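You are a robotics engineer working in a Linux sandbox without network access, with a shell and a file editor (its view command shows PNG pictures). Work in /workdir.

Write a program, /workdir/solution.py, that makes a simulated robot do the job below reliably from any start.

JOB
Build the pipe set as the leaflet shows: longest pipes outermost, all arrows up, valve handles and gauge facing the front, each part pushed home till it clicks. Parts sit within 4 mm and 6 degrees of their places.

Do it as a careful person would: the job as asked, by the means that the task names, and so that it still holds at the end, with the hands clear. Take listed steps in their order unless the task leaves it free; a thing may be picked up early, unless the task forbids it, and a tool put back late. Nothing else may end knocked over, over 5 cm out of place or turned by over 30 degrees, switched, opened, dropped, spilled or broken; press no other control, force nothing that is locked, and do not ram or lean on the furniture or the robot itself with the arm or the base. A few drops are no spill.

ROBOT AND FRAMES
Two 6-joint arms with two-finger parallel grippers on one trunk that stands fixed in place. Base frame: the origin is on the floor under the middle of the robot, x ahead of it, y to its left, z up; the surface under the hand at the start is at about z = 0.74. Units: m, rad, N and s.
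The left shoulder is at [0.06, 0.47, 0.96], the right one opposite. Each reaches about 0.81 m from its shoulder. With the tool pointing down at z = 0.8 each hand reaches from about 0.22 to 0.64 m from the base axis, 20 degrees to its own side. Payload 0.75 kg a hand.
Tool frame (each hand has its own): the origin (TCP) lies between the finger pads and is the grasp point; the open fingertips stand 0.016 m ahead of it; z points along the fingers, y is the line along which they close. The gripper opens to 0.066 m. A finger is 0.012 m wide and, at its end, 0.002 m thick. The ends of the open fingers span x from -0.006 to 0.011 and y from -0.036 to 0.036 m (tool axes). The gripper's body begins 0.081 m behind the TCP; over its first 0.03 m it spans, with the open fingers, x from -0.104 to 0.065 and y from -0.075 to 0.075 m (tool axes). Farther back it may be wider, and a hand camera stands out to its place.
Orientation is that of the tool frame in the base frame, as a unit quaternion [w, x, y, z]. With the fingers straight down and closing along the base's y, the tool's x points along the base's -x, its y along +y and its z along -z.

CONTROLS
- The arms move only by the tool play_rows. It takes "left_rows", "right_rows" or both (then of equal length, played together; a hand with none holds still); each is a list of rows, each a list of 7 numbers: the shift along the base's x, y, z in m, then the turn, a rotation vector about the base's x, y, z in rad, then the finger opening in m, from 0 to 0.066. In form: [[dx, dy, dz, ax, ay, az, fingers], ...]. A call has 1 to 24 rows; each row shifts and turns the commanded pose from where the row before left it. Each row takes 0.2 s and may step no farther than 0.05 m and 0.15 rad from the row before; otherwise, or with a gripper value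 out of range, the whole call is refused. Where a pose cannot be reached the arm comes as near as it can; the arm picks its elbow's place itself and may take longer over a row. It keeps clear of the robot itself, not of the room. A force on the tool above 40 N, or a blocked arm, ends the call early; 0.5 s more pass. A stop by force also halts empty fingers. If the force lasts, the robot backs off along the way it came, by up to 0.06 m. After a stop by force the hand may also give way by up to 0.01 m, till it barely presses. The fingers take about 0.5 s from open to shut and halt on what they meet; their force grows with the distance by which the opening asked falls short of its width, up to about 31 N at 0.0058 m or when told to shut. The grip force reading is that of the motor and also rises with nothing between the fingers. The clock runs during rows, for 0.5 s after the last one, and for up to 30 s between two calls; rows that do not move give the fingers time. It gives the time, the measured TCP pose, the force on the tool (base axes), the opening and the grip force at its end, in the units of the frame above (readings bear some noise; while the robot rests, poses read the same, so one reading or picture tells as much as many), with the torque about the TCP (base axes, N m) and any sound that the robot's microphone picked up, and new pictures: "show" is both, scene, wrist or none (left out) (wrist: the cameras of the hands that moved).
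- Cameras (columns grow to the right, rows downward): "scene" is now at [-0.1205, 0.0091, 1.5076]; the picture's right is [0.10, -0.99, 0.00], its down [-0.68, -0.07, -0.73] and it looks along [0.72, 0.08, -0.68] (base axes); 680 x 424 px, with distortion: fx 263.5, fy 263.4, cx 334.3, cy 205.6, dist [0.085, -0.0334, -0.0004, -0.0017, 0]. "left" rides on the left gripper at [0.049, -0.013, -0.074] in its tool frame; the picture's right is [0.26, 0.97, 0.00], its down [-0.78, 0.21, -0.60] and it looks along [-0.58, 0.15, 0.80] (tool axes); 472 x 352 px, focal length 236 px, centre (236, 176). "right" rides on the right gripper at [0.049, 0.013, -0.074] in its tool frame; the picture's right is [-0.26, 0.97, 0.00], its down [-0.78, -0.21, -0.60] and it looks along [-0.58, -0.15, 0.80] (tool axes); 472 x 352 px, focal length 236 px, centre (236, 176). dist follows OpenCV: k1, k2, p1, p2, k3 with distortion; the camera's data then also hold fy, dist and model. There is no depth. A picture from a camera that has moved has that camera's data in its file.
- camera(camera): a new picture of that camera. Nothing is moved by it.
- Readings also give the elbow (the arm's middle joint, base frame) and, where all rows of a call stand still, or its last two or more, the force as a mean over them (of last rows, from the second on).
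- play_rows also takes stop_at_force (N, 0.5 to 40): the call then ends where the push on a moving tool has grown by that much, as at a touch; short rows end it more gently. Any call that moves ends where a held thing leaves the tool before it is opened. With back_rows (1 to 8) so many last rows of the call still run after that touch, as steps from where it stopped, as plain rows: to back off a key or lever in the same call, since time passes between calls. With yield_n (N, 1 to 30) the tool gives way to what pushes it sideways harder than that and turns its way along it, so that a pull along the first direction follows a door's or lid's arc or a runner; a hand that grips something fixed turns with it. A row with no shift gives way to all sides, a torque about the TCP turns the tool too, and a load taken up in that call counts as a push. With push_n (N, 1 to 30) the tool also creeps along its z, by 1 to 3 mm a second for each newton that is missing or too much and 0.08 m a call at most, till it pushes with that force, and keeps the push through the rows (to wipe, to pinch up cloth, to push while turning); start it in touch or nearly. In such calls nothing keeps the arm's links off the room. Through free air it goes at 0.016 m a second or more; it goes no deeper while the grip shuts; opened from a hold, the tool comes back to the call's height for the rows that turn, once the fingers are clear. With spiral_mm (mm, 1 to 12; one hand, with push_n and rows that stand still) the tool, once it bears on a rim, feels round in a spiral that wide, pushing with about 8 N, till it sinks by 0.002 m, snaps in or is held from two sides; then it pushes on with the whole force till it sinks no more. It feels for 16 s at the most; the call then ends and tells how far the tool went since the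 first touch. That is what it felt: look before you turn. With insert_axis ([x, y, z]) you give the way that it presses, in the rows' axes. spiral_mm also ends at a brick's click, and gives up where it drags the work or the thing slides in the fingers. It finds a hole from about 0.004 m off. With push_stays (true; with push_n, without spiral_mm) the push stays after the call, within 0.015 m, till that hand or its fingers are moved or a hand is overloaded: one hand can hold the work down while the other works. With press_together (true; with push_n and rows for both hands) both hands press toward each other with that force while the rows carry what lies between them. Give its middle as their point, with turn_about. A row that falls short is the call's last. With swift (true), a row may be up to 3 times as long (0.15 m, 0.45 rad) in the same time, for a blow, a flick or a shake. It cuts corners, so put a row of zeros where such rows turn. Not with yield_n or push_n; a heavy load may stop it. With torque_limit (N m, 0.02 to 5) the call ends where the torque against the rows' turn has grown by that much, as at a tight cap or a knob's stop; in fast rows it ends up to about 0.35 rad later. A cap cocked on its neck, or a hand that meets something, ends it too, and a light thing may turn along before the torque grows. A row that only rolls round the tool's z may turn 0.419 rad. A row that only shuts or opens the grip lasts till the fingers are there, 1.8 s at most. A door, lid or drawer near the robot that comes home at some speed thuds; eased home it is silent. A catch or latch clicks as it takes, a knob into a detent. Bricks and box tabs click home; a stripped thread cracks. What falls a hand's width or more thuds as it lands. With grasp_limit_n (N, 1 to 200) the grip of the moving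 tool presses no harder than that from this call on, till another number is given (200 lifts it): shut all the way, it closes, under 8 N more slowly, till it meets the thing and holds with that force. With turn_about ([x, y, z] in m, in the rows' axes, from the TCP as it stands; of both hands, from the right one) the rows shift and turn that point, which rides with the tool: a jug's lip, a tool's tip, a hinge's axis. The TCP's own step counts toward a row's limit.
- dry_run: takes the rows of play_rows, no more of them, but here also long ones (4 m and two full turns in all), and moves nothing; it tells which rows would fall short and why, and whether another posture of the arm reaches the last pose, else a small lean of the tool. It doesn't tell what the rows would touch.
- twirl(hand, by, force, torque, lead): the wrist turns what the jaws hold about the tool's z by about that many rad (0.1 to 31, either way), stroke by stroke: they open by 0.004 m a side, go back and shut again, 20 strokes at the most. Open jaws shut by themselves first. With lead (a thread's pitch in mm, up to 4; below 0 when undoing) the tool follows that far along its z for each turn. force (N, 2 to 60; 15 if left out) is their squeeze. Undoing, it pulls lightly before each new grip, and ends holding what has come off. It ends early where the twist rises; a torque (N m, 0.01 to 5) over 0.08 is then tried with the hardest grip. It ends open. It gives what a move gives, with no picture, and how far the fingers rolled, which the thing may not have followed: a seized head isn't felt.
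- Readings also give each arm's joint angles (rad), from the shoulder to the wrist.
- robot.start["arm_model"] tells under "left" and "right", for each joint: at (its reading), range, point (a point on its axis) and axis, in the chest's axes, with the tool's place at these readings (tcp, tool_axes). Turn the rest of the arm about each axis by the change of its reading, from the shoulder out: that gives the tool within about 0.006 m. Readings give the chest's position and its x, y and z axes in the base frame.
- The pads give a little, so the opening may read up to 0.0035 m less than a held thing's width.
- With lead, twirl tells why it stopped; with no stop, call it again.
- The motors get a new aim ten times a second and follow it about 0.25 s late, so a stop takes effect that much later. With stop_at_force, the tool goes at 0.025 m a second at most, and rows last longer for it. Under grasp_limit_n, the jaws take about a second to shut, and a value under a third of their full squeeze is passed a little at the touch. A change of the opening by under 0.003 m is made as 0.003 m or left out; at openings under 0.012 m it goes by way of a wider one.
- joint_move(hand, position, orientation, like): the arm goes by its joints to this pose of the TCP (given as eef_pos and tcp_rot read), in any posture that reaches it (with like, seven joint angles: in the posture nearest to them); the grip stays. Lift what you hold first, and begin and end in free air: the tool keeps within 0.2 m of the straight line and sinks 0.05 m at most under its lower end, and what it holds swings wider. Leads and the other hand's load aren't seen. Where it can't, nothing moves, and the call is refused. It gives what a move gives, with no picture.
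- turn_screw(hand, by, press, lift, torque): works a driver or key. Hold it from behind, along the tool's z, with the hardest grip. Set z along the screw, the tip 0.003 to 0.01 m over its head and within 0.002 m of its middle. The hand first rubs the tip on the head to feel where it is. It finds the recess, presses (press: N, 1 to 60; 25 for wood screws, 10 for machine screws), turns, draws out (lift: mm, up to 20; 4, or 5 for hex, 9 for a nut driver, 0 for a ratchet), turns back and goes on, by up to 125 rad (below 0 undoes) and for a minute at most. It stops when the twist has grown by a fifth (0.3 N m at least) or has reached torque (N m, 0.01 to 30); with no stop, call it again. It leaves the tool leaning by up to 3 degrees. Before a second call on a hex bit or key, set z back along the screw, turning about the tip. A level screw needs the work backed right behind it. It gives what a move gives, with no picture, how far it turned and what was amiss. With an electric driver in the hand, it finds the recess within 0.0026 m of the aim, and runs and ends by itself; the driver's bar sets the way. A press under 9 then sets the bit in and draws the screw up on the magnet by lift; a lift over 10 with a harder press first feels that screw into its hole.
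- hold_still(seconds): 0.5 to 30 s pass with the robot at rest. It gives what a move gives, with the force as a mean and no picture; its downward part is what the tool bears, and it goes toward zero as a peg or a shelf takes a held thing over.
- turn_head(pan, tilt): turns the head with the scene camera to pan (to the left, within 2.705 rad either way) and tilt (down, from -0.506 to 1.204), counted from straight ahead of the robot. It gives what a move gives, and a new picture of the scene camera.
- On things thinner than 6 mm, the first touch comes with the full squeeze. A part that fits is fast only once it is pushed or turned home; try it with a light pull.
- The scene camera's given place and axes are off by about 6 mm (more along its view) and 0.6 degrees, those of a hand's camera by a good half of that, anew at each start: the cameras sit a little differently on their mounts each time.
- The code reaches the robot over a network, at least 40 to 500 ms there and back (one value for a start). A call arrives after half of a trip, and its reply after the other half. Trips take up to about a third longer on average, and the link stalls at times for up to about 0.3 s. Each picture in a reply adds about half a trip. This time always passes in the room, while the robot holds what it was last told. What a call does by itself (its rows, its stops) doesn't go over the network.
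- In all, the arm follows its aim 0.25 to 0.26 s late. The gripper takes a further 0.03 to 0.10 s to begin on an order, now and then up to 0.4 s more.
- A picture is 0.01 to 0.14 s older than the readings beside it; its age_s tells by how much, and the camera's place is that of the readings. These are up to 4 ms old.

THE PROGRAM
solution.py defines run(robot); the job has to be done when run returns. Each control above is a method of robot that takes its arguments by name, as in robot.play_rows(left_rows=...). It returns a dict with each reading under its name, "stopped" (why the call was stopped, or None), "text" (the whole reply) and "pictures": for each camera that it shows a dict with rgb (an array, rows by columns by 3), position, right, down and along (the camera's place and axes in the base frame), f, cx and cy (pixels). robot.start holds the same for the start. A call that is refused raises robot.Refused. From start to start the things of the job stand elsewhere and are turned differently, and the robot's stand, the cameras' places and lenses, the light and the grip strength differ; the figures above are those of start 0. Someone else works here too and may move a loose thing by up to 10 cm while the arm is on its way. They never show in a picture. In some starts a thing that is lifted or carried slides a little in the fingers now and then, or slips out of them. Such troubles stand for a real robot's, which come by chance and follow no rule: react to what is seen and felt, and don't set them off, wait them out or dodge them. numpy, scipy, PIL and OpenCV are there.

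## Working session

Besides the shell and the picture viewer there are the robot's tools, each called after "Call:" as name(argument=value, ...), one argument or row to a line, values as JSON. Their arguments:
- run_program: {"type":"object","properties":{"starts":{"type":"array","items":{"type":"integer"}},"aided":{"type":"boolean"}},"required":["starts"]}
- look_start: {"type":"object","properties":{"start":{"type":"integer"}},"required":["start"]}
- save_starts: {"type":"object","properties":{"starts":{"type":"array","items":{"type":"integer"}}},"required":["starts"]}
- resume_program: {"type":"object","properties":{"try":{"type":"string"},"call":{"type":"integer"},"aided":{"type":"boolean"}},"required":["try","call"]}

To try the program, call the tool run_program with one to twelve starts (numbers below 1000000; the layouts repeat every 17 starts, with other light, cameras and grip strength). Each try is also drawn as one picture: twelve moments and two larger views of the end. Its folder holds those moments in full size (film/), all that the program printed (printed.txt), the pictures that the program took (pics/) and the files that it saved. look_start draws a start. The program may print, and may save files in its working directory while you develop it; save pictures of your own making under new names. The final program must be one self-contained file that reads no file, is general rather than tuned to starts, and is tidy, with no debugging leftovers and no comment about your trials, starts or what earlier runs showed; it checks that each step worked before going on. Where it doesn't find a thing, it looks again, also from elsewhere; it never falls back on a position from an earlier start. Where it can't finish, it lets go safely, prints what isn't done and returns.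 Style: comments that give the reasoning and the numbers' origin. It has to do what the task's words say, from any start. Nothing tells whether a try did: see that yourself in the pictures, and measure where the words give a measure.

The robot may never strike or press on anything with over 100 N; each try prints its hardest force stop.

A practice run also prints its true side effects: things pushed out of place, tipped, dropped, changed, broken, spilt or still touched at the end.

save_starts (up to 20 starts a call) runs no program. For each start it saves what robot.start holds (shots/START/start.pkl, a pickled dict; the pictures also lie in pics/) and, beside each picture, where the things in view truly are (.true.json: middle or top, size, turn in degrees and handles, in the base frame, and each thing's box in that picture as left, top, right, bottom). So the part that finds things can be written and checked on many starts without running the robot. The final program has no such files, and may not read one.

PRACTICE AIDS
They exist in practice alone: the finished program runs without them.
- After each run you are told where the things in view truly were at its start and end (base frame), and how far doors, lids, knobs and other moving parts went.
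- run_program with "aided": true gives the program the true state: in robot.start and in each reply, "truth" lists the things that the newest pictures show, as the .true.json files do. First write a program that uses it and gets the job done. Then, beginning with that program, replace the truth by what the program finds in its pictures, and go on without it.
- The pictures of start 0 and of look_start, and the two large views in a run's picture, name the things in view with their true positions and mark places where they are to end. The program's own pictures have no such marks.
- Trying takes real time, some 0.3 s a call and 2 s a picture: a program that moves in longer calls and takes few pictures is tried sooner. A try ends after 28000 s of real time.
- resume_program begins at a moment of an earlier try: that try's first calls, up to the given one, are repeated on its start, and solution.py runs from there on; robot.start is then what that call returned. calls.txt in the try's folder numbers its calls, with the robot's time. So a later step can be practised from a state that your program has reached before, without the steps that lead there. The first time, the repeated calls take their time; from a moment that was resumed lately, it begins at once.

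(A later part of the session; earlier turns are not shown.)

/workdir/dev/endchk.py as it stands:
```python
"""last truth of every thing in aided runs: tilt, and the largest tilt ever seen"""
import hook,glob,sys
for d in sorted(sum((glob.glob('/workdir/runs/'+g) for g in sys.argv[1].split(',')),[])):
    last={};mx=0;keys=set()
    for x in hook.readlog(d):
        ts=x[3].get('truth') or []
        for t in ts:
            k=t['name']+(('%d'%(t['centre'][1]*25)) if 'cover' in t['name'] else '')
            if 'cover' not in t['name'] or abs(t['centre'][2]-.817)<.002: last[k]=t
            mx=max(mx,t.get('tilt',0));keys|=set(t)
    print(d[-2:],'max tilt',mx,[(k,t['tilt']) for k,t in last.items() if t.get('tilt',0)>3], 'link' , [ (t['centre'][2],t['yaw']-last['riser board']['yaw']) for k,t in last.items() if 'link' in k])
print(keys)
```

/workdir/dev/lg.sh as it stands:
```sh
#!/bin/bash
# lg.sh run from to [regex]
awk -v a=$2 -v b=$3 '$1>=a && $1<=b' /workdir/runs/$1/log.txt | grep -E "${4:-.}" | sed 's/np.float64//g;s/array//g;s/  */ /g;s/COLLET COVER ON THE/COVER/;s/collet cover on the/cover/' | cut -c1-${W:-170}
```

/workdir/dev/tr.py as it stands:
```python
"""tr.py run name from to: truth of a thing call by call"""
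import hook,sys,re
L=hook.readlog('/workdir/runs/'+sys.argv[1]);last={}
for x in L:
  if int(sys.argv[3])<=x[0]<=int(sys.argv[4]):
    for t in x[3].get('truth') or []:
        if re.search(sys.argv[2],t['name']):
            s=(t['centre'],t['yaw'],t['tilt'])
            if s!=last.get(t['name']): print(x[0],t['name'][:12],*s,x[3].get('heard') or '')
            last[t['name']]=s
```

Call:
run_program(
  starts=[118,102,107,108,113,116,135,106,105,103,115,111],
  aided=true,
)

```text
start 118: the program ran to its end; ended at 1475 s after 649 calls; force stops 0; side effects: none; picture: runs/026_start118/film.png
truly, at the start (base frame, m): riser board middle [0.571, 0.005, 0.777], turned 97.0 degrees; red taped copper pipe middle [0.48, 0.42, 0.792], turned -100.0 degrees; blue taped copper pipe middle [0.464, 0.321, 0.786], turned -100.0 degrees; long copper pipe middle [0.552, 0.458, 0.804], turned -100.0 degrees; long plastic pipe middle [0.543, 0.409, 0.804], turned -100.0 degrees; red collet cover middle [0.343, 0.193, 0.747], turned 37.0 degrees; red collet cover middle [0.347, -0.204, 0.747], turned -134.0 degrees; blue collet cover middle [0.368, 0.415, 0.747], turned -4.0 degrees; blue collet cover middle [0.448, 0.055, 0.747], turned 103.0 degrees; red service valve middle [0.463, -0.283, 0.79], turned -83.0 degrees; blue service valve middle [0.477, -0.461, 0.761], turned -55.0 degrees; check valve middle [0.49, -0.387, 0.767], turned 58.0 degrees; push-on gauge middle [0.569, -0.417, 0.803], turned -83.0 degrees; red taped plastic pipe middle [0.535, 0.36, 0.786], turned -100.0 degrees; blue taped plastic pipe middle [0.489, 0.469, 0.792], turned -100.0 degrees; grey blanking plug middle [0.459, 0.58, 0.749], turned -163.0 degrees
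truly, at the end (base frame, m): riser board middle [0.57, 0.007, 0.777], turned 97.0 degrees; red taped copper pipe middle [0.571, -0.038, 0.835], turned 170.0 degrees; long copper pipe middle [0.582, -0.127, 0.847], turned 165.0 degrees; long plastic pipe middle [0.548, 0.141, 0.847], turned -86.0 degrees; red collet cover middle [0.571, -0.038, 0.817], turned -22.0 degrees; red collet cover middle [0.582, -0.127, 0.817], turned -20.0 degrees; blue collet cover middle [0.56, 0.052, 0.817], turned -82.0 degrees; blue collet cover middle [0.548, 0.141, 0.817], turned -151.0 degrees; red service valve middle [0.575, -0.037, 0.893], turned 98.0 degrees; blue service valve middle [0.564, 0.052, 0.881], turned 97.0 degrees; check valve middle [0.582, -0.127, 0.92], turned -174.0 degrees; push-on gauge middle [0.549, 0.141, 0.93], turned 98.0 degrees; red taped plastic pipe middle [0.571, -0.038, 0.945], turned -166.0 degrees; blue taped plastic pipe middle [0.56, 0.052, 0.939], turned 121.0 degrees; grey blanking plug middle [0.582, -0.127, 0.958], turned -176.0 degrees; test link middle [0.565, 0.007, 0.986], turned 97.0 degrees
16 of 16 parts have clicked home.
END calls 649 sim 1475 cpu 168 real 2295 MB 223

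start 102: the program ran to its end; ended at 1455 s after 599 calls; force stops 0; side effects: none; picture: runs/026_start102/film.png
truly, at the start (base frame, m): riser board middle [0.509, 0.032, 0.777], turned -94.0 degrees; red taped copper pipe middle [0.473, 0.438, 0.792], turned -109.0 degrees; blue taped copper pipe middle [0.441, 0.343, 0.786], turned -109.0 degrees; long copper pipe middle [0.55, 0.465, 0.804], turned -109.0 degrees; long plastic pipe middle [0.534, 0.417, 0.804], turned -109.0 degrees; red collet cover middle [0.368, 0.263, 0.747], turned 143.0 degrees; red collet cover middle [0.368, -0.039, 0.747], turned -54.0 degrees; blue collet cover middle [0.348, 0.456, 0.747], turned 124.0 degrees; blue collet cover middle [0.316, -0.276, 0.747], turned 38.0 degrees; red service valve middle [0.51, -0.298, 0.79], turned -82.0 degrees; blue service valve middle [0.53, -0.432, 0.79], turned -82.0 degrees; check valve middle [0.523, -0.385, 0.767], turned 76.0 degrees; push-on gauge middle [0.619, -0.429, 0.803], turned -82.0 degrees; red taped plastic pipe middle [0.518, 0.37, 0.786], turned -109.0 degrees; blue taped plastic pipe middle [0.489, 0.485, 0.792], turned -109.0 degrees; grey blanking plug middle [0.379, 0.029, 0.749], turned 173.0 degrees
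truly, at the end (base frame, m): riser board middle [0.508, 0.033, 0.777], turned -94.0 degrees; red taped copper pipe middle [0.516, 0.077, 0.835], turned 104.0 degrees; blue taped copper pipe middle [0.51, -0.013, 0.829], turned 142.0 degrees; long copper pipe middle [0.522, 0.167, 0.847], turned 0.0 degrees; long plastic pipe middle [0.504, -0.102, 0.847], turned 161.0 degrees; red collet cover middle [0.522, 0.167, 0.817], turned 19.0 degrees; red collet cover middle [0.516, 0.077, 0.817], turned -23.0 degrees; blue collet cover middle [0.51, -0.013, 0.817], turned -5.0 degrees; blue collet cover middle [0.504, -0.102, 0.817], turned 83.0 degrees; red service valve middle [0.512, 0.077, 0.893], turned -93.0 degrees; blue service valve middle [0.505, -0.012, 0.881], turned -93.0 degrees; check valve middle [0.522, 0.167, 0.92], turned 48.0 degrees; push-on gauge middle [0.504, -0.102, 0.93], turned -92.0 degrees; red taped plastic pipe middle [0.516, 0.077, 0.945], turned 109.0 degrees; blue taped plastic pipe middle [0.51, -0.013, 0.939], turned 168.0 degrees; grey blanking plug middle [0.522, 0.167, 0.958], turned 95.0 degrees
Looking again: the gauge caught on the rim.
16 of 16 parts have clicked home.
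END calls 599 sim 1455 cpu 178 real 2257 MB 216

start 107: the program ran to its end; ended at 1823 s after 766 calls; force stops 0; side effects: none; picture: runs/026_start107/film.png
truly, at the start (base frame, m): riser board middle [0.526, -0.019, 0.777], turned -83.0 degrees; red taped copper pipe middle [0.506, 0.389, 0.792], turned -112.0 degrees; blue taped copper pipe middle [0.469, 0.297, 0.786], turned -112.0 degrees; long copper pipe middle [0.585, 0.412, 0.804], turned -112.0 degrees; long plastic pipe middle [0.566, 0.365, 0.804], turned -112.0 degrees; red collet cover middle [0.396, -0.084, 0.747], turned 157.0 degrees; red collet cover middle [0.323, -0.263, 0.747], turned 65.0 degrees; blue collet cover middle [0.326, -0.106, 0.747], turned 7.0 degrees; blue collet cover middle [0.275, -0.065, 0.747], turned -136.0 degrees; red service valve middle [0.418, -0.287, 0.759], turned 163.0 degrees; blue service valve middle [0.417, -0.439, 0.79], turned -102.0 degrees; check valve middle [0.436, -0.374, 0.793], turned -102.0 degrees; push-on gauge middle [0.501, -0.468, 0.803], turned -102.0 degrees; red taped plastic pipe middle [0.547, 0.319, 0.786], turned -112.0 degrees; blue taped plastic pipe middle [0.525, 0.436, 0.792], turned -112.0 degrees; grey blanking plug middle [0.307, 0.05, 0.749], turned 3.0 degrees
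truly, at the end (base frame, m): riser board middle [0.526, -0.019, 0.777], turned -83.0 degrees; red taped copper pipe middle [0.525, 0.026, 0.835], turned 109.0 degrees; long copper pipe middle [0.513, 0.115, 0.847], turned -19.0 degrees; long plastic pipe middle [0.548, -0.152, 0.847], turned 54.0 degrees; red collet cover middle [0.513, 0.115, 0.817], turned 165.0 degrees; red collet cover middle [0.525, 0.026, 0.817], turned 128.0 degrees; blue collet cover middle [0.549, -0.152, 0.817], turned -127.0 degrees; blue collet cover middle [0.537, -0.063, 0.817], turned 97.0 degrees; red service valve middle [0.521, 0.025, 0.893], turned -82.0 degrees; blue service valve middle [0.532, -0.064, 0.881], turned -83.0 degrees; check valve middle [0.513, 0.115, 0.92], turned -30.0 degrees; push-on gauge middle [0.548, -0.152, 0.93], turned -81.0 degrees; red taped plastic pipe middle [0.525, 0.026, 0.945], turned 162.0 degrees; blue taped plastic pipe middle [0.537, -0.063, 0.939], turned 159.0 degrees; grey blanking plug middle [0.513, 0.115, 0.958], turned 98.0 degrees; test link middle [0.531, -0.019, 0.986], turned -83.0 degrees
Looking again: the long plastic pipe is not where it was.
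Looking again: the long plastic pipe did not click.
Looking again: the long plastic pipe did not click.
Looking again: the long plastic pipe did not click.
Looking again: the long plastic pipe did not click.
Looking again: the long plastic pipe is not where it was.
16 of 16 parts have clicked home.
END calls 766 sim 1823 cpu 196 real 2639 MB 324

start 108: the program ran to its end; ended at 1537 s after 584 calls; force stops 0; side effects: none; picture: runs/026_start108/film.png
truly, at the start (base frame, m): riser board middle [0.475, -0.014, 0.777], turned -90.0 degrees; red taped copper pipe middle [0.26, 0.34, 0.792], turned -108.0 degrees; blue taped copper pipe middle [0.229, 0.245, 0.786], turned -108.0 degrees; long copper pipe middle [0.337, 0.368, 0.804], turned -108.0 degrees; long plastic pipe middle [0.321, 0.321, 0.804], turned -108.0 degrees; red collet cover middle [0.276, -0.006, 0.747], turned -80.0 degrees; red collet cover middle [0.22, -0.327, 0.747], turned -41.0 degrees; blue collet cover middle [0.324, -0.067, 0.747], turned 28.0 degrees; blue collet cover middle [0.334, -0.194, 0.747], turned 86.0 degrees; red service valve middle [0.374, -0.292, 0.759], turned 23.0 degrees; blue service valve middle [0.354, -0.475, 0.79], turned -98.0 degrees; check valve middle [0.368, -0.408, 0.793], turned -98.0 degrees; push-on gauge middle [0.44, -0.497, 0.803], turned -98.0 degrees; red taped plastic pipe middle [0.306, 0.273, 0.786], turned -108.0 degrees; blue taped plastic pipe middle [0.276, 0.388, 0.792], turned -108.0 degrees; grey blanking plug middle [0.257, 0.078, 0.749], turned 129.0 degrees
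truly, at the end (base frame, m): riser board middle [0.474, -0.012, 0.777], turned -89.0 degrees; red taped copper pipe middle [0.479, 0.033, 0.835], turned 96.0 degrees; blue taped copper pipe middle [0.479, -0.057, 0.829], turned -40.0 degrees; long copper pipe middle [0.478, 0.123, 0.847], turned -3.0 degrees; long plastic pipe middle [0.48, -0.147, 0.847], turned -21.0 degrees; red collet cover middle [0.478, 0.123, 0.817], turned 57.0 degrees; red collet cover middle [0.479, 0.033, 0.817], turned -130.0 degrees; blue collet cover middle [0.479, -0.057, 0.817], turned -83.0 degrees; blue collet cover middle [0.48, -0.147, 0.817], turned -146.0 degrees; red service valve middle [0.474, 0.033, 0.893], turned -89.0 degrees; blue service valve middle [0.475, -0.057, 0.881], turned -88.0 degrees; check valve middle [0.478, 0.123, 0.92], turned 13.0 degrees; push-on gauge middle [0.48, -0.147, 0.93], turned -89.0 degrees; red taped plastic pipe middle [0.479, 0.033, 0.945], turned 132.0 degrees; blue taped plastic pipe middle [0.479, -0.057, 0.939], turned 119.0 degrees; grey blanking plug middle [0.478, 0.123, 0.958], turned 74.0 degrees
16 of 16 parts have clicked home.
END calls 584 sim 1537 cpu 185 real 2320 MB 277

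start 113: the program ran to its end; ended at 1627 s after 687 calls; force stops 0; side effects: none; picture: runs/026_start113/film.png
truly, at the start (base frame, m): riser board middle [0.503, 0.028, 0.777], turned -88.0 degrees; red taped copper pipe middle [0.346, 0.405, 0.792], turned -123.0 degrees; blue taped copper pipe middle [0.291, 0.322, 0.786], turned -123.0 degrees; long copper pipe middle [0.427, 0.412, 0.804], turned -123.0 degrees; long plastic pipe middle [0.399, 0.37, 0.804], turned -123.0 degrees; red collet cover middle [0.356, -0.068, 0.747], turned 9.0 degrees; red collet cover middle [0.268, -0.132, 0.747], turned 57.0 degrees; blue collet cover middle [0.575, 0.279, 0.747], turned 67.0 degrees; blue collet cover middle [0.366, 0.161, 0.747], turned -95.0 degrees; red service valve middle [0.407, -0.287, 0.79], turned -120.0 degrees; blue service valve middle [0.306, -0.404, 0.76], turned 166.0 degrees; check valve middle [0.368, -0.326, 0.765], turned -114.0 degrees; push-on gauge middle [0.382, -0.429, 0.767], turned 170.0 degrees; red taped plastic pipe middle [0.372, 0.328, 0.786], turned -123.0 degrees; blue taped plastic pipe middle [0.373, 0.447, 0.792], turned -123.0 degrees; grey blanking plug middle [0.302, 0.091, 0.749], turned -150.0 degrees
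truly, at the end (base frame, m): riser board middle [0.503, 0.03, 0.777], turned -88.0 degrees; red taped copper pipe middle [0.507, 0.075, 0.835], turned 175.0 degrees; blue taped copper pipe middle [0.509, -0.015, 0.829], turned -54.0 degrees; long copper pipe middle [0.504, 0.165, 0.847], turned -122.0 degrees; long plastic pipe middle [0.511, -0.105, 0.847], turned 111.0 degrees; red collet cover middle [0.504, 0.165, 0.817], turned -57.0 degrees; red collet cover middle [0.507, 0.075, 0.817], turned 151.0 degrees; blue collet cover middle [0.509, -0.015, 0.817], turned 113.0 degrees; blue collet cover middle [0.511, -0.105, 0.817], turned -61.0 degrees; red service valve middle [0.502, 0.075, 0.893], turned -89.0 degrees; blue service valve middle [0.504, -0.015, 0.881], turned -87.0 degrees; check valve middle [0.504, 0.165, 0.92], turned -174.0 degrees; push-on gauge middle [0.511, -0.105, 0.93], turned -85.0 degrees; red taped plastic pipe middle [0.507, 0.075, 0.945], turned -91.0 degrees; blue taped plastic pipe middle [0.509, -0.015, 0.939], turned 117.0 degrees; grey blanking plug middle [0.504, 0.165, 0.958], turned -148.0 degrees
Looking again: the collet cover on the red taped copper pipe is not where it was.
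Looking again: the gauge did not click.
16 of 16 parts have clicked home.
END calls 687 sim 1626 cpu 214 real 2495 MB 336

start 116: the program ran to its end; ended at 1592 s after 660 calls; force stops 0; side effects: none; picture: runs/026_start116/film.png
truly, at the start (base frame, m): riser board middle [0.469, -0.03, 0.777], turned -91.0 degrees; red taped copper pipe middle [0.369, 0.343, 0.792], turned -52.0 degrees; blue taped copper pipe middle [0.431, 0.264, 0.786], turned -52.0 degrees; long copper pipe middle [0.388, 0.422, 0.804], turned -52.0 degrees; long plastic pipe middle [0.419, 0.383, 0.804], turned -52.0 degrees; red collet cover middle [0.339, 0.072, 0.747], turned 59.0 degrees; red collet cover middle [0.35, -0.111, 0.747], turned -50.0 degrees; blue collet cover middle [0.353, -0.252, 0.747], turned 132.0 degrees; blue collet cover middle [0.598, -0.173, 0.747], turned -55.0 degrees; red service valve middle [0.307, -0.354, 0.79], turned -75.0 degrees; blue service valve middle [0.374, -0.516, 0.762], turned -35.0 degrees; check valve middle [0.329, -0.418, 0.793], turned -75.0 degrees; push-on gauge middle [0.43, -0.472, 0.803], turned -75.0 degrees; red taped plastic pipe middle [0.45, 0.343, 0.786], turned -52.0 degrees; blue taped plastic pipe middle [0.338, 0.382, 0.792], turned -52.0 degrees; grey blanking plug middle [0.258, 0.385, 0.749], turned 47.0 degrees
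truly, at the end (base frame, m): riser board middle [0.469, -0.027, 0.777], turned -91.0 degrees; red taped copper pipe middle [0.475, 0.018, 0.835], turned 156.0 degrees; blue taped copper pipe middle [0.474, -0.072, 0.829], turned -116.0 degrees; long copper pipe middle [0.476, 0.108, 0.847], turned 48.0 degrees; long plastic pipe middle [0.473, -0.162, 0.847], turned -86.0 degrees; red collet cover middle [0.476, 0.108, 0.817], turned -171.0 degrees; red collet cover middle [0.475, 0.018, 0.817], turned -30.0 degrees; blue collet cover middle [0.474, -0.072, 0.817], turned -166.0 degrees; blue collet cover middle [0.473, -0.162, 0.817], turned -31.0 degrees; red service valve middle [0.47, 0.017, 0.893], turned -89.0 degrees; blue service valve middle [0.469, -0.072, 0.881], turned -92.0 degrees; check valve middle [0.476, 0.108, 0.92], turned 54.0 degrees; push-on gauge middle [0.473, -0.162, 0.93], turned -89.0 degrees; red taped plastic pipe middle [0.475, 0.017, 0.945], turned -177.0 degrees; blue taped plastic pipe middle [0.474, -0.072, 0.939], turned -151.0 degrees; grey blanking plug middle [0.476, 0.108, 0.958], turned -164.0 degrees
16 of 16 parts have clicked home.
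END calls 660 sim 1592 cpu 198 real 2432 MB 213

start 135: the program ran to its end; ended at 1734 s after 648 calls; force stops 0; side effects: none; picture: runs/026_start135/film.png
truly, at the start (base frame, m): riser board middle [0.571, 0.005, 0.777], turned 97.0 degrees; red taped copper pipe middle [0.48, 0.42, 0.792], turned -100.0 degrees; blue taped copper pipe middle [0.464, 0.321, 0.786], turned -100.0 degrees; long copper pipe middle [0.552, 0.458, 0.804], turned -100.0 degrees; long plastic pipe middle [0.543, 0.409, 0.804], turned -100.0 degrees; red collet cover middle [0.343, 0.193, 0.747], turned 37.0 degrees; red collet cover middle [0.347, -0.204, 0.747], turned -134.0 degrees; blue collet cover middle [0.368, 0.415, 0.747], turned -4.0 degrees; blue collet cover middle [0.448, 0.055, 0.747], turned 103.0 degrees; red service valve middle [0.463, -0.283, 0.79], turned -83.0 degrees; blue service valve middle [0.477, -0.461, 0.761], turned -55.0 degrees; check valve middle [0.49, -0.387, 0.767], turned 58.0 degrees; push-on gauge middle [0.569, -0.417, 0.803], turned -83.0 degrees; red taped plastic pipe middle [0.535, 0.36, 0.786], turned -100.0 degrees; blue taped plastic pipe middle [0.489, 0.469, 0.792], turned -100.0 degrees; grey blanking plug middle [0.459, 0.58, 0.749], turned -163.0 degrees
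truly, at the end (base frame, m): riser board middle [0.573, 0.003, 0.777], turned 97.0 degrees; red taped copper pipe middle [0.574, -0.042, 0.835], turned 163.0 degrees; blue taped copper pipe middle [0.563, 0.047, 0.829], turned 164.0 degrees; long copper pipe middle [0.585, -0.131, 0.847], turned 163.0 degrees; long plastic pipe middle [0.552, 0.137, 0.847], turned -6.0 degrees; red collet cover middle [0.574, -0.042, 0.817], turned 150.0 degrees; red collet cover middle [0.585, -0.131, 0.817], turned -11.0 degrees; blue collet cover middle [0.563, 0.047, 0.817], turned -88.0 degrees; blue collet cover middle [0.552, 0.137, 0.817], turned -144.0 degrees; red service valve middle [0.578, -0.041, 0.893], turned 97.0 degrees; blue service valve middle [0.568, 0.048, 0.881], turned 94.0 degrees; check valve middle [0.585, -0.131, 0.92], turned -133.0 degrees; push-on gauge middle [0.552, 0.137, 0.93], turned 95.0 degrees; red taped plastic pipe middle [0.574, -0.042, 0.945], turned 137.0 degrees; blue taped plastic pipe middle [0.563, 0.048, 0.939], turned 128.0 degrees; grey blanking plug middle [0.585, -0.131, 0.958], turned 44.0 degrees
Looking again: the part has slipped out.
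16 of 16 parts have clicked home.
END calls 648 sim 1734 cpu 169 real 2489 MB 200

start 106: the program ran to its end; ended at 1645 s after 629 calls; force stops 0; side effects: none; picture: runs/026_start106/film.png
truly, at the start (base frame, m): riser board middle [0.555, 0.0, 0.777], turned 93.0 degrees; red taped copper pipe middle [0.348, 0.237, 0.792], turned -70.0 degrees; blue taped copper pipe middle [0.383, 0.143, 0.786], turned -70.0 degrees; long copper pipe middle [0.391, 0.306, 0.804], turned -70.0 degrees; long plastic pipe middle [0.408, 0.259, 0.804], turned -70.0 degrees; red collet cover middle [0.334, 0.025, 0.747], turned -102.0 degrees; red collet cover middle [0.297, -0.311, 0.747], turned -11.0 degrees; blue collet cover middle [0.366, -0.073, 0.747], turned -20.0 degrees; blue collet cover middle [0.29, -0.055, 0.747], turned 91.0 degrees; red service valve middle [0.403, -0.224, 0.754], turned 84.0 degrees; blue service valve middle [0.389, -0.413, 0.79], turned -91.0 degrees; check valve middle [0.377, -0.358, 0.765], turned 83.0 degrees; push-on gauge middle [0.478, -0.425, 0.803], turned -91.0 degrees; red taped plastic pipe middle [0.426, 0.212, 0.786], turned -70.0 degrees; blue taped plastic pipe middle [0.331, 0.284, 0.792], turned -70.0 degrees; grey blanking plug middle [0.459, 0.451, 0.749], turned 19.0 degrees
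truly, at the end (base frame, m): riser board middle [0.552, 0.001, 0.777], turned 92.0 degrees; red taped copper pipe middle [0.549, -0.045, 0.835], turned -126.0 degrees; blue taped copper pipe middle [0.545, 0.045, 0.829], turned -129.0 degrees; long copper pipe middle [0.552, -0.134, 0.847], turned -172.0 degrees; long plastic pipe middle [0.541, 0.135, 0.847], turned -18.0 degrees; red collet cover middle [0.552, -0.134, 0.817], turned -41.0 degrees; red collet cover middle [0.549, -0.045, 0.817], turned 62.0 degrees; blue collet cover middle [0.541, 0.135, 0.817], turned -80.0 degrees; blue collet cover middle [0.545, 0.045, 0.817], turned -151.0 degrees; red service valve middle [0.553, -0.044, 0.893], turned 93.0 degrees; blue service valve middle [0.55, 0.046, 0.881], turned 93.0 degrees; check valve middle [0.552, -0.134, 0.92], turned -88.0 degrees; push-on gauge middle [0.541, 0.135, 0.93], turned 93.0 degrees; red taped plastic pipe middle [0.549, -0.044, 0.945], turned -168.0 degrees; blue taped plastic pipe middle [0.545, 0.045, 0.939], turned 10.0 degrees; grey blanking plug middle [0.552, -0.134, 0.958], turned 153.0 degrees
16 of 16 parts have clicked home.
END calls 629 sim 1645 cpu 187 real 2412 MB 336

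start 105: the program ran to its end; ended at 1610 s after 695 calls; force stops 0; side effects: none; picture: runs/026_start105/film.png
truly, at the start (base frame, m): riser board middle [0.495, 0.02, 0.777], turned -90.0 degrees; red taped copper pipe middle [0.404, 0.411, 0.792], turned -61.0 degrees; blue taped copper pipe middle [0.452, 0.323, 0.786], turned -61.0 degrees; long copper pipe middle [0.436, 0.486, 0.804], turned -61.0 degrees; long plastic pipe middle [0.46, 0.442, 0.804], turned -61.0 degrees; red collet cover middle [0.368, 0.069, 0.747], turned -46.0 degrees; red collet cover middle [0.322, -0.154, 0.747], turned -156.0 degrees; blue collet cover middle [0.617, 0.068, 0.747], turned 164.0 degrees; blue collet cover middle [0.365, 0.127, 0.747], turned 34.0 degrees; red service valve middle [0.401, -0.171, 0.754], turned 86.0 degrees; blue service valve middle [0.364, -0.455, 0.759], turned -113.0 degrees; check valve middle [0.365, -0.337, 0.793], turned -79.0 degrees; push-on gauge middle [0.462, -0.398, 0.803], turned -79.0 degrees; red taped plastic pipe middle [0.484, 0.398, 0.786], turned -61.0 degrees; blue taped plastic pipe middle [0.379, 0.455, 0.792], turned -61.0 degrees; grey blanking plug middle [0.413, 0.191, 0.749], turned -68.0 degrees
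truly, at the end (base frame, m): riser board middle [0.495, 0.021, 0.777], turned -90.0 degrees; red taped copper pipe middle [0.499, 0.066, 0.835], turned 131.0 degrees; blue taped copper pipe middle [0.5, -0.024, 0.829], turned -163.0 degrees; long copper pipe middle [0.499, 0.156, 0.847], turned 75.0 degrees; long plastic pipe middle [0.5, -0.114, 0.847], turned -175.0 degrees; red collet cover middle [0.499, 0.156, 0.817], turned 84.0 degrees; red collet cover middle [0.499, 0.066, 0.817], turned -88.0 degrees; blue collet cover middle [0.5, -0.114, 0.817], turned 173.0 degrees; blue collet cover middle [0.5, -0.024, 0.817], turned 15.0 degrees; red service valve middle [0.495, 0.066, 0.893], turned -90.0 degrees; blue service valve middle [0.495, -0.024, 0.881], turned -89.0 degrees; check valve middle [0.499, 0.156, 0.92], turned 36.0 degrees; push-on gauge middle [0.5, -0.114, 0.93], turned -89.0 degrees; red taped plastic pipe middle [0.499, 0.066, 0.945], turned 32.0 degrees; blue taped plastic pipe middle [0.5, -0.024, 0.939], turned 161.0 degrees; grey blanking plug middle [0.499, 0.156, 0.958], turned 90.0 degrees
Looking again: the left arm cannot reach along that line.
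16 of 16 parts have clicked home.
END calls 695 sim 1610 cpu 201 real 2448 MB 206

start 103: the program ran to its end; ended at 1747 s after 714 calls; force stops 0; side effects: none; picture: runs/026_start103/film.png
truly, at the start (base frame, m): riser board middle [0.397, 0.035, 0.777], turned -91.0 degrees; red taped copper pipe middle [0.23, 0.384, 0.792], turned -88.0 degrees; blue taped copper pipe middle [0.233, 0.284, 0.786], turned -88.0 degrees; long copper pipe middle [0.293, 0.436, 0.804], turned -88.0 degrees; long plastic pipe middle [0.294, 0.386, 0.804], turned -88.0 degrees; red collet cover middle [0.293, 0.15, 0.747], turned -35.0 degrees; red collet cover middle [0.523, -0.175, 0.747], turned 43.0 degrees; blue collet cover middle [0.385, 0.367, 0.747], turned 31.0 degrees; blue collet cover middle [0.278, 0.001, 0.747], turned 64.0 degrees; red service valve middle [0.274, -0.243, 0.759], turned 66.0 degrees; blue service valve middle [0.216, -0.456, 0.759], turned -145.0 degrees; check valve middle [0.257, -0.352, 0.793], turned -96.0 degrees; push-on gauge middle [0.332, -0.439, 0.803], turned -96.0 degrees; red taped plastic pipe middle [0.296, 0.336, 0.786], turned -88.0 degrees; blue taped plastic pipe middle [0.229, 0.434, 0.792], turned -88.0 degrees; grey blanking plug middle [0.366, 0.292, 0.749], turned 76.0 degrees
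truly, at the end (base frame, m): riser board middle [0.397, 0.035, 0.777], turned -91.0 degrees; red taped copper pipe middle [0.403, 0.08, 0.835], turned 86.0 degrees; blue taped copper pipe middle [0.401, -0.01, 0.829], turned 48.0 degrees; long copper pipe middle [0.405, 0.17, 0.847], turned 49.0 degrees; long plastic pipe middle [0.4, -0.1, 0.847], turned -51.0 degrees; red collet cover middle [0.405, 0.17, 0.817], turned 142.0 degrees; red collet cover middle [0.403, 0.08, 0.817], turned 40.0 degrees; blue collet cover middle [0.401, -0.01, 0.817], turned 122.0 degrees; blue collet cover middle [0.4, -0.1, 0.817], turned -76.0 degrees; red service valve middle [0.399, 0.08, 0.893], turned -92.0 degrees; blue service valve middle [0.397, -0.01, 0.881], turned -92.0 degrees; check valve middle [0.405, 0.17, 0.92], turned 166.0 degrees; push-on gauge middle [0.4, -0.1, 0.93], turned -90.0 degrees; red taped plastic pipe middle [0.403, 0.08, 0.945], turned 122.0 degrees; blue taped plastic pipe middle [0.401, -0.01, 0.939], turned 30.0 degrees; grey blanking plug middle [0.405, 0.17, 0.958], turned 86.0 degrees
Looking again: the collet cover on the red taped copper pipe is not where it was.
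Looking again: the part has slipped out.
Looking again: the part has slipped out.
16 of 16 parts have clicked home.
END calls 714 sim 1747 cpu 211 real 2603 MB 268

start 115: the program ran to its end; ended at 1986 s after 772 calls; force stops 0; side effects: none; picture: runs/026_start115/film.png
truly, at the start (base frame, m): riser board middle [0.618, -0.071, 0.777], turned -159.0 degrees; red taped copper pipe middle [0.422, 0.274, 0.792], turned -77.0 degrees; blue taped copper pipe middle [0.443, 0.177, 0.786], turned -77.0 degrees; long copper pipe middle [0.473, 0.337, 0.804], turned -77.0 degrees; long plastic pipe middle [0.484, 0.288, 0.804], turned -77.0 degrees; red collet cover middle [0.308, 0.305, 0.747], turned -105.0 degrees; red collet cover middle [0.309, -0.116, 0.747], turned -39.0 degrees; blue collet cover middle [0.595, 0.121, 0.747], turned -114.0 degrees; blue collet cover middle [0.444, 0.087, 0.747], turned 79.0 degrees; red service valve middle [0.521, -0.303, 0.79], turned -105.0 degrees; blue service valve middle [0.485, -0.434, 0.79], turned -105.0 degrees; check valve middle [0.507, -0.37, 0.793], turned -105.0 degrees; push-on gauge middle [0.568, -0.467, 0.803], turned -105.0 degrees; red taped plastic pipe middle [0.495, 0.239, 0.786], turned -77.0 degrees; blue taped plastic pipe middle [0.411, 0.323, 0.792], turned -77.0 degrees; grey blanking plug middle [0.281, 0.002, 0.749], turned -178.0 degrees
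truly, at the end (base frame, m): riser board middle [0.489, -0.18, 0.777], turned -169.0 degrees; red taped copper pipe middle [0.534, -0.176, 0.835], turned 43.0 degrees; blue taped copper pipe middle [0.446, -0.193, 0.829], turned -1.0 degrees; long copper pipe middle [0.623, -0.16, 0.847], turned -70.0 degrees; long plastic pipe middle [0.358, -0.21, 0.847], turned -25.0 degrees; red collet cover middle [0.534, -0.176, 0.817], turned 47.0 degrees; red collet cover middle [0.623, -0.16, 0.817], turned 96.0 degrees; blue collet cover middle [0.446, -0.193, 0.817], turned 64.0 degrees; blue collet cover middle [0.358, -0.21, 0.817], turned 22.0 degrees; red service valve middle [0.534, -0.172, 0.893], turned -170.0 degrees; blue service valve middle [0.445, -0.189, 0.881], turned -169.0 degrees; check valve middle [0.623, -0.16, 0.92], turned 5.0 degrees; push-on gauge middle [0.358, -0.21, 0.93], turned -168.0 degrees; red taped plastic pipe middle [0.534, -0.177, 0.945], turned -176.0 degrees; blue taped plastic pipe middle [0.446, -0.193, 0.939], turned -29.0 degrees; grey blanking plug middle [0.623, -0.16, 0.958], turned -125.0 degrees
Looking again: a row fell short.
Looking again: the long copper pipe is not where it was.
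Looking again: the collet cover on the blue taped copper pipe is not where it was.
16 of 16 parts have clicked home.
END calls 772 sim 1986 cpu 234 real 2871 MB 318

start 111: the program ran to its end; ended at 1609 s after 639 calls; force stops 0; side effects: none; picture: runs/026_start111/film.png
truly, at the start (base frame, m): riser board middle [0.548, -0.051, 0.777], turned 4.0 degrees; red taped copper pipe middle [0.437, 0.422, 0.792], turned -71.0 degrees; blue taped copper pipe middle [0.47, 0.328, 0.786], turned -71.0 degrees; long copper pipe middle [0.48, 0.491, 0.804], turned -71.0 degrees; long plastic pipe middle [0.497, 0.443, 0.804], turned -71.0 degrees; red collet cover middle [0.45, 0.102, 0.747], turned 56.0 degrees; red collet cover middle [0.524, -0.174, 0.747], turned -37.0 degrees; blue collet cover middle [0.329, 0.375, 0.747], turned -145.0 degrees; blue collet cover middle [0.541, 0.076, 0.747], turned 173.0 degrees; red service valve middle [0.322, -0.181, 0.754], turned 46.0 degrees; blue service valve middle [0.289, -0.38, 0.79], turned -100.0 degrees; check valve middle [0.306, -0.314, 0.793], turned -100.0 degrees; push-on gauge middle [0.351, -0.4, 0.767], turned -40.0 degrees; red taped plastic pipe middle [0.514, 0.396, 0.786], turned -71.0 degrees; blue taped plastic pipe middle [0.42, 0.469, 0.792], turned -71.0 degrees; grey blanking plug middle [0.34, 0.291, 0.749], turned 106.0 degrees
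truly, at the end (base frame, m): riser board middle [0.443, -0.043, 0.777], turned 0.0 degrees; red taped copper pipe middle [0.398, -0.038, 0.835], turned 113.0 degrees; blue taped copper pipe middle [0.488, -0.038, 0.829], turned -178.0 degrees; long copper pipe middle [0.308, -0.038, 0.847], turned -57.0 degrees; long plastic pipe middle [0.578, -0.038, 0.847], turned -13.0 degrees; red collet cover middle [0.308, -0.038, 0.817], turned -61.0 degrees; red collet cover middle [0.398, -0.038, 0.817], turned 81.0 degrees; blue collet cover middle [0.488, -0.038, 0.817], turned 85.0 degrees; blue collet cover middle [0.578, -0.038, 0.817], turned -168.0 degrees; red service valve middle [0.398, -0.042, 0.893], turned -1.0 degrees; blue service valve middle [0.488, -0.043, 0.881], turned -1.0 degrees; check valve middle [0.308, -0.038, 0.92], turned -79.0 degrees; push-on gauge middle [0.578, -0.038, 0.93], turned -3.0 degrees; red taped plastic pipe middle [0.398, -0.038, 0.945], turned -68.0 degrees; blue taped plastic pipe middle [0.488, -0.038, 0.939], turned 131.0 degrees; grey blanking plug middle [0.308, -0.038, 0.958], turned 67.0 degrees
16 of 16 parts have clicked home.
END calls 639 sim 1609 cpu 223 real 2465 MB 212
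```

```bash
cd /workdir/dev; python3 endchk.py '025_*,026_*'; W=150 ./lg.sh 026_start107 110 370 'seat|pick|take_over|set_down|miss|down|push|TROUBLE|heard|check|wiggled|press|found|watch|way round' | head -130
```

```text
00 max tilt 101 [] link []
01 max tilt 108 [('blue service valve', 108), ('check valve', 90), ('grey blanking plug', 85)] link []
86 max tilt 88 [] link []
87 max tilt 90 [] link []
88 max tilt 97 [] link []
89 max tilt 97 [] link []
92 max tilt 90 [] link []
93 max tilt 95 [] link []
94 max tilt 113 [] link []
95 max tilt 91 [] link []
97 max tilt 131 [] link []
98 max tilt 85 [] link []
02 max tilt 116 [] link []
03 max tilt 85 [] link []
05 max tilt 91 [] link []
06 max tilt 105 [] link []
07 max tilt 180 [] link []
08 max tilt 128 [] link []
11 max tilt 127 [] link []
13 max tilt 159 [] link []
15 max tilt 99 [] link []
16 max tilt 108 [] link []
18 max tilt 147 [] link []
35 max tilt 146 [] link []
{'size', 'tilt', 'centre', 'name', 'yaw', 'foot_top_z'}
 111 298s miss [ 0.7 -6.4 41. -2.9 -0. -0.4]
 113 302s miss [-0.1 0.4 30.4 0.1 0.2 -0.3]
 114 304s down 18 [-0.4 0.1 18.6 0.1 0.3 -0.2] [-1.6 3.3 1.7]
 115 306s down 5 [0. 0.6 5.8 0.1 0.1 0.2] [ 0.2 -0.7 3.6]
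 116 307s down 0 [0.2 1.5 1.5 0.3 0. 0.1] [ 2.8 -3.2 4.9]
 117 308s heard snap
 117 308s push 13 [ 2.3 0.9 0.4 -0.4 -0.2 0. ] [ 4.4 -4.4 18.8]
 121 314s check [-0.4 1.2 1.1 0.9 -0. 0. ]
 129 338s LONG PLASTIC PIPE pick left 5.79 pitch 45 at [ 0. 0. 95.] q [-0.5 0.6 1.5 1. 1. -1.9]
 137 354s LONG PLASTIC PIPE take_over right 5.33 pitch -73 at [ 0. 0. 62.] q [0.8 0.5 1.9 2. 0.8 0.8]
 150 384s LONG PLASTIC PIPE set_down right 5.83 pitch 0 at [-0.2 0.7 53. ] q [ 0.5 0.4 2.1 -0.1 0.9 1.3]
 157 407s set down [ 0.2 -0.2 3.6 -0.1 0.1 -0.1] [-3.6 -2.1 2.6]
 165 423s TROUBLE the long plastic pipe is not where it was
 172 443s found [('long plastic pipe', ([ 254.4, -371.5, 749.8]))]
 176 454s LONG PLASTIC PIPE pick right 3.79 pitch 14 at [ 1.2 6.7 85.8] q [ 0.2 0.3 2.5 0.3 0.6 -2.5]
 184 475s LONG PLASTIC PIPE seat right 1.34 pitch -76 at [-1.1 -7.6 85.2] q [ 0.9 0.7 1.8 -1.9 1. -0.7]
 186 485s watch 0.9
 188 490s miss [ 3.1 -3.4 35.8 -1.4 -0. -0.3]
 190 494s miss [ 0.3 -0.6 29.3 -0.3 -0.5 0.2]
 191 496s down 18 [ 0.4 -0.1 19.5 -0. -0.2 0. ] [-2.4 -4.8 4.3]
 192 497s down 5 [ 1.4 -1.2 4.8 -0.1 -0.5 0.1] [-4.8 -6.2 4. ]
 193 498s down 0 [ 0.1 -0.2 0.3 -0.1 -0.1 -0.1] [-7.7 -6.8 3.1]
 194 500s push 13 [ -1.8 -3. -12.3 -0.6 1.2 -0.5] [ 2.9 3.4 10.7]
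 194 500s TROUBLE the long plastic pipe did not click
 203 520s found []
 203 520s LONG PLASTIC PIPE seat right 1.52 pitch -76 at [-1.2 -7.9 85.2] q [ 0.9 0.7 1.8 -1.9 1. -0.7]
 206 532s watch 0.9
 208 538s miss [ 1.9 -1.5 39.7 -0.1 0.1 -0.1]
 210 541s miss [ 0.9 -0.9 29.5 -0.4 -0.3 0. ]
 212 545s miss [ 0.8 0.8 32.1 0.5 -0.4 -0.1]
 214 548s miss [ 0.5 1.4 32.6 0.3 0.1 0. ]
 216 551s miss [-0.2 -0.5 30.2 -0.3 -0.2 0. ]
 217 553s down 18 [ 0.1 -0.5 17.5 -0. 0.1 -0.2] [1.8 1.7 3.3]
 218 555s down 5 [ 0.6 -1.4 4.5 -0.3 -0.2 0.1] [-5.1 -4.7 5. ]
 219 556s down 0 [ 1.5 -1.6 -0.6 -0.3 -0.4 -0. ] [-5.4 -6.2 4.4]
 220 557s push 13 [ -2.8 -3.1 -12.5 -0.4 1.6 -0.5] [1.4 0.9 9.3]
 220 557s TROUBLE the long plastic pipe did not click
 229 577s found []
 229 577s LONG PLASTIC PIPE set_down right 2.78 pitch 14 at [-0.9 8.1 85.5] q [ 0.9 0.7 1.7 -0.3 0.9 1.8]
 234 591s set down [-1.7 -0.9 -4.2 -0.2 0.5 -0.1] [-1. -0.6 14.7]
 243 608s LONG PLASTIC PIPE pick right 3.15 pitch 30 at [-0.3 6.1 65.5] q [ 0.9 0.7 1.7 -0.7 1. 2.1]
 250 622s LONG PLASTIC PIPE seat right 1.82 pitch -61 at [ 6. -1.1 65.5] q [0.3 0.7 1.5 1.3 1. 1.1]
 252 632s watch 0.94
 255 640s miss [ 4. -2.2 39.4 -0.3 -0.1 -0.1]
 257 644s miss [ 0.5 -0.7 29. 0.1 -0. -0.1]
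 258 646s down 18 [ 0.3 -0. 17.4 0.2 -0.2 0.1] [-7.4 -2.8 2.5]
 259 647s down 5 [-0.4 0.6 5.3 0.2 0.1 -0. ] [-4.4 -2.7 2.5]
 260 649s down 0 [-0.5 0.6 1.1 0.2 0.1 -0. ] [-5. -1.9 3.2]
 261 650s push 13 [ -2.3 -1.7 -12.2 -1.2 0.5 0.4] [-0.6 -0.3 10.6]
 261 650s TROUBLE the long plastic pipe did not click
 270 671s found []
 270 671s LONG PLASTIC PIPE seat right 1.23 pitch -61 at [ 6.1 -1.2 65.7] q [0.3 0.7 1.5 1.3 1. 1.1]
 273 684s watch 0.97
 275 690s miss [ 1.8 -0. 40.7 -0.1 -0.1 -0.2]
 277 693s miss [ 0.1 0.7 31.7 0.3 -0.1 -0.1]
 278 695s down 18 [ 0.2 -0.8 16.6 -0.3 -0.2 -0. ] [-4.2 -0.5 4. ]
 279 697s down 5 [ 0.7 -0.9 3.5 -0.4 -0.1 -0. ] [-3.4 0.3 4.2]
 280 698s down 0 [ 0.7 -0.3 1.4 -0. -0. 0.1] [2. 0.1 2.1]
 281 699s push 13 [ -4.2 -2.8 -12.1 -1. 0.8 0.2] [ 2.3 0.4 10.8]
 281 699s TROUBLE the long plastic pipe did not click
 290 719s found []
 290 719s LONG PLASTIC PIPE set_down right 1.68 pitch -61 at [-1.2 -5.9 65.8] q [0.3 0.5 2.3 1.9 0.9 0.4]
 296 736s set down [-0.3 -0.6 3.5 0.1 -0. 0.2] [-4.8 -2.8 5.4]
 299 740s heard thud
 305 758s TROUBLE the long plastic pipe is not where it was
 312 777s found [('long plastic pipe', ([ 376.1, -251.5, 751. ]))]
 317 791s LONG PLASTIC PIPE pick right 3.64 pitch 15 at [ 2.9 6.1 85.8] q [ 0.7 0.7 1.7 -0.2 1. 2.6]
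 327 816s LONG PLASTIC PIPE seat right 3.78 pitch -75 at [-0.7 -7.9 86.5] q [ 0.9 0.7 1.8 -1.9 1. -0.7]
 330 830s watch 0.9
 332 836s miss [ 3.4 -3.1 39.8 0. -0.3 -0.8]
 334 839s miss [ 2. 0.2 30. 0.3 -0.2 -0.4]
 336 842s miss [ 1.1 0.4 29.9 0.1 -0.3 -0. ]
 338 846s miss [ 1.6 0.4 31.6 -0.1 -0.2 -0.1]
 340 849s miss [-0.1 0.1 30.1 0.2 -0.2 -0.1]
 341 851s down 18 [-0.2 1. 20.3 0.4 0.1 0. ] [2.1 3. 3.7]
 342 853s down 5 [-0.2 0.5 6.7 -0. 0.1 -0.2] [-3.8 -3.7 3. ]
 343 854s down 0 [ 0.2 0.7 1.5 0. -0. 0.1] [0.7 1.1 4.1]
 344 856s heard snap
 344 856s push 13 [-0.3 0.1 -0.7 0.4 -0. -0.2] [ 4.7 2.6 15.8]
 348 860s check [ 0.1 0.4 0.1 0.6 -0.2 -0. ]
 355 883s COVER RED TAPED COPPER PIPE pick right 3.13 pitch 45 at [-3.3 3.7 12.9] q [ 1.1 0.6 2.1 -0.9 1. 2.6]
 366 903s COVER RED TAPED COPPER PIPE seat right 0.81 pitch 48 at [ 0.9 -5.2 12.5] q [ 0.9 0.9 1.1 -0.9 0.6 1.2]
 367 909s watch 0.67
 369 913s miss [ 0.9 2.3 83.4 1. 1.4 -0.2]
```

```bash
cd /workdir/dev; python3 tr.py 026_start107 'long plastic' 128 350 | awk '{k=$0; sub(/^[0-9]+ /,"",k); if(k!=p) print; p=k}' | cut -c1-80 | awk 'NR<45 || NR%3==0'; W=190 ./lg.sh 026_start107 150 194 'refit|inspect|support|reject|search|measure|at \['; ls /workdir/runs/026_start107/ | grep ck | sed 's/ck//;s/.pkl//' | sort -n | tr '\n' ' '
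```

```text
128 long plastic [0.566, 0.365, 0.804] -112.0 0 
135 long plastic [0.566, 0.365, 0.804] -112.0 1 
136 long plastic [0.566, 0.364, 0.838] -112.0 1 
138 long plastic [0.437, 0.227, 0.911] -163.0 36 
139 long plastic [0.336, 0.03, 0.921] 100.0 9 
142 long plastic [0.335, 0.03, 0.921] 100.0 9 
146 long plastic [0.335, 0.031, 0.922] 100.0 9 
147 long plastic [0.336, 0.031, 0.921] 100.0 9 
148 long plastic [0.335, 0.031, 0.921] 100.0 9 
149 long plastic [0.335, 0.031, 0.922] 100.0 9 
150 long plastic [0.335, 0.032, 0.922] 100.0 9 
153 long plastic [0.27, -0.15, 0.836] 159.0 58 
154 long plastic [0.334, -0.345, 0.804] -150.0 81 
156 long plastic [0.331, -0.347, 0.777] -149.0 82 
157 long plastic [0.332, -0.347, 0.764] -149.0 82 
159 long plastic [0.296, -0.383, 0.748] 46.0 90 
160 long plastic [0.284, -0.396, 0.747] 46.0 90 
182 long plastic [0.284, -0.395, 0.747] 46.0 90 
183 long plastic [0.282, -0.395, 0.781] 46.0 90 
184 long plastic [0.283, -0.395, 0.781] 46.0 90 
185 long plastic [0.463, -0.186, 0.913] 130.0 134 
186 long plastic [0.547, -0.155, 0.923] 153.0 178 
187 long plastic [0.547, -0.155, 0.922] 153.0 178 
188 long plastic [0.547, -0.156, 0.922] 153.0 178 
189 long plastic [0.547, -0.152, 0.915] 153.0 179 
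191 long plastic [0.547, -0.152, 0.906] 153.0 179 
192 long plastic [0.547, -0.153, 0.891] 153.0 179 
193 long plastic [0.547, -0.152, 0.886] 153.0 179 
194 long plastic [0.546, -0.155, 0.874] 152.0 178 
195 long plastic [0.547, -0.157, 0.921] 153.0 178 
196 long plastic [0.468, -0.377, 0.986] 100.0 123 
197 long plastic [0.322, -0.371, 1.026] -68.0 88 
198 long plastic [0.321, -0.372, 1.026] -68.0 88 
200 long plastic [0.321, -0.372, 1.025] -68.0 88 
202 long plastic [0.321, -0.372, 1.025] -68.0 89 
204 long plastic [0.32, -0.372, 1.025] -68.0 89 
205 long plastic [0.489, -0.361, 0.985] 107.0 130 
206 long plastic [0.547, -0.156, 0.925] 153.0 179 
207 long plastic [0.547, -0.155, 0.926] 153.0 179 
209 long plastic [0.548, -0.154, 0.916] 153.0 179 
210 long plastic [0.548, -0.153, 0.916] 153.0 179 
211 long plastic [0.548, -0.153, 0.918] 153.0 179 
213 long plastic [0.549, -0.153, 0.919] 153.0 179 
215 long plastic [0.548, -0.153, 0.917] 153.0 179 
217 long plastic [0.548, -0.153, 0.904] 153.0 179 
220 long plastic [0.546, -0.156, 0.874] 152.0 178 
223 long plastic [0.323, -0.371, 1.027] -69.0 88 
231 long plastic [0.36, -0.159, 0.782] -134.0 90 
235 long plastic [0.362, -0.157, 0.753] -122.0 95 
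249 long plastic [0.358, -0.162, 0.782] -130.0 90 
253 long plastic [0.546, -0.156, 0.926] -154.0 180 
256 long plastic [0.546, -0.153, 0.915] -154.0 180 
260 long plastic [0.547, -0.152, 0.887] -154.0 180 
263 long plastic [0.374, -0.235, 0.994] -112.0 140 
269 long plastic [0.303, -0.381, 1.038] -56.0 104 
273 long plastic [0.546, -0.153, 0.927] -154.0 179 
278 long plastic [0.547, -0.152, 0.903] -154.0 179 
281 long plastic [0.543, -0.155, 0.874] -153.0 178 
284 long plastic [0.305, -0.38, 1.038] -57.0 104 
292 long plastic [0.245, -0.223, 0.89] -98.0 161 
295 long plastic [0.388, -0.185, 0.847] -160.0 179 
298 long plastic [0.379, -0.224, 0.792] -163.0 144 
327 long plastic [0.376, -0.246, 0.782] 168.0 89 
330 long plastic [0.545, -0.156, 0.888] 52.0 0 
335 long plastic [0.547, -0.153, 0.877] 53.0 1 
339 long plastic [0.547, -0.152, 0.877] 53.0 0 
342 long plastic [0.547, -0.153, 0.854] 53.0 1 
 150 384s refit [ 8.9 -0.6 -1. ] [-0.2 -7.1 -1.1] [55. 63. 49. 48. 42. 51. 43.] [126. 170.]
 150 384s LONG PLASTIC PIPE set_down right 5.83 pitch 0 at [-0.2 0.7 53. ] q [ 0.5 0.4 2.1 -0.1 0.9 1.3]
 155 403s refit [-0.1 0.1 -0.4] [0.1 0.6 0.4] [82. 59. 78. 70. 51. 77. 66.] [137. 156.]
 165 423s support long plastic pipe [ 14. 232.] 0.06
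 172 443s search 0 3 [('long plastic pipe', ([ 21., 319.]))]
 176 454s support long plastic pipe [168. 334.] 0.5
 176 454s inspect 2 [-0.1 0.3 -0.3] [-0.1 -0.1 -0.1]
 176 454s LONG PLASTIC PIPE pick right 3.79 pitch 14 at [ 1.2 6.7 85.8] q [ 0.2 0.3 2.5 0.3 0.6 -2.5]
 179 467s refit [ 1.4 -0.1 -0. ] [-0.6 -0.7 -1. ] [43. 40. 39. 40. 37. 40. 38.] [110. 192.]
 179 467s support long plastic pipe [110. 192.] 0.57
 181 471s at [ 0.3 -0.3 -0.6 0. -0.1 0.1] [ 2.4 -0.2 3.3]
 184 475s refit [ 0.8 -0.1 0.6] [-0. -0.3 -0.2] [28. 21. 25. 24. -0. 12. 26.] [ 87. 169.]
 184 475s LONG PLASTIC PIPE seat right 1.34 pitch -76 at [-1.1 -7.6 85.2] q [ 0.9 0.7 1.8 -1.9 1. -0.7]
 188 490s refit [-0.3 -0.3 0.9] [0.1 0.6 0.5] [29. 15. 23. 14. 2. 23. 27.] [ 85. 160.]
 188 490s measure (([-0.1, 0.2, -0.8, -0.1, -1.6, -0.4]), 0.48) (([ 1.4, 0.8, 1. , -0.1, -0. , 0. ]), 0.79)
 188 490s support board [301. 379.] 0.79
 188 490s refit [-0. 0. -0.] [-0. -0.1 -0. ] [38. 18. 31. 32. 5. 33. 32.] [126. 252.]
 188 490s support long plastic pipe [126. 252.] 0.5
 190 494s measure (([ 0.2, -0. , -0.1, 0. , 0.2, 0.1]), 0.5) (([ 0. , 0.4, 0.3, 0.1, 0. , -0.1]), 0.78)
 190 494s support board [268. 326.] 0.82
0 25 40 62 77 90 107 121 137 150 160 165 184 194 220 237 250 261 281 299 305 327 348 366 383 397 414 430 447 462 480 495 513 529 546 561 578 596 616 631 648 663 677 693 708 727 739 763 
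```

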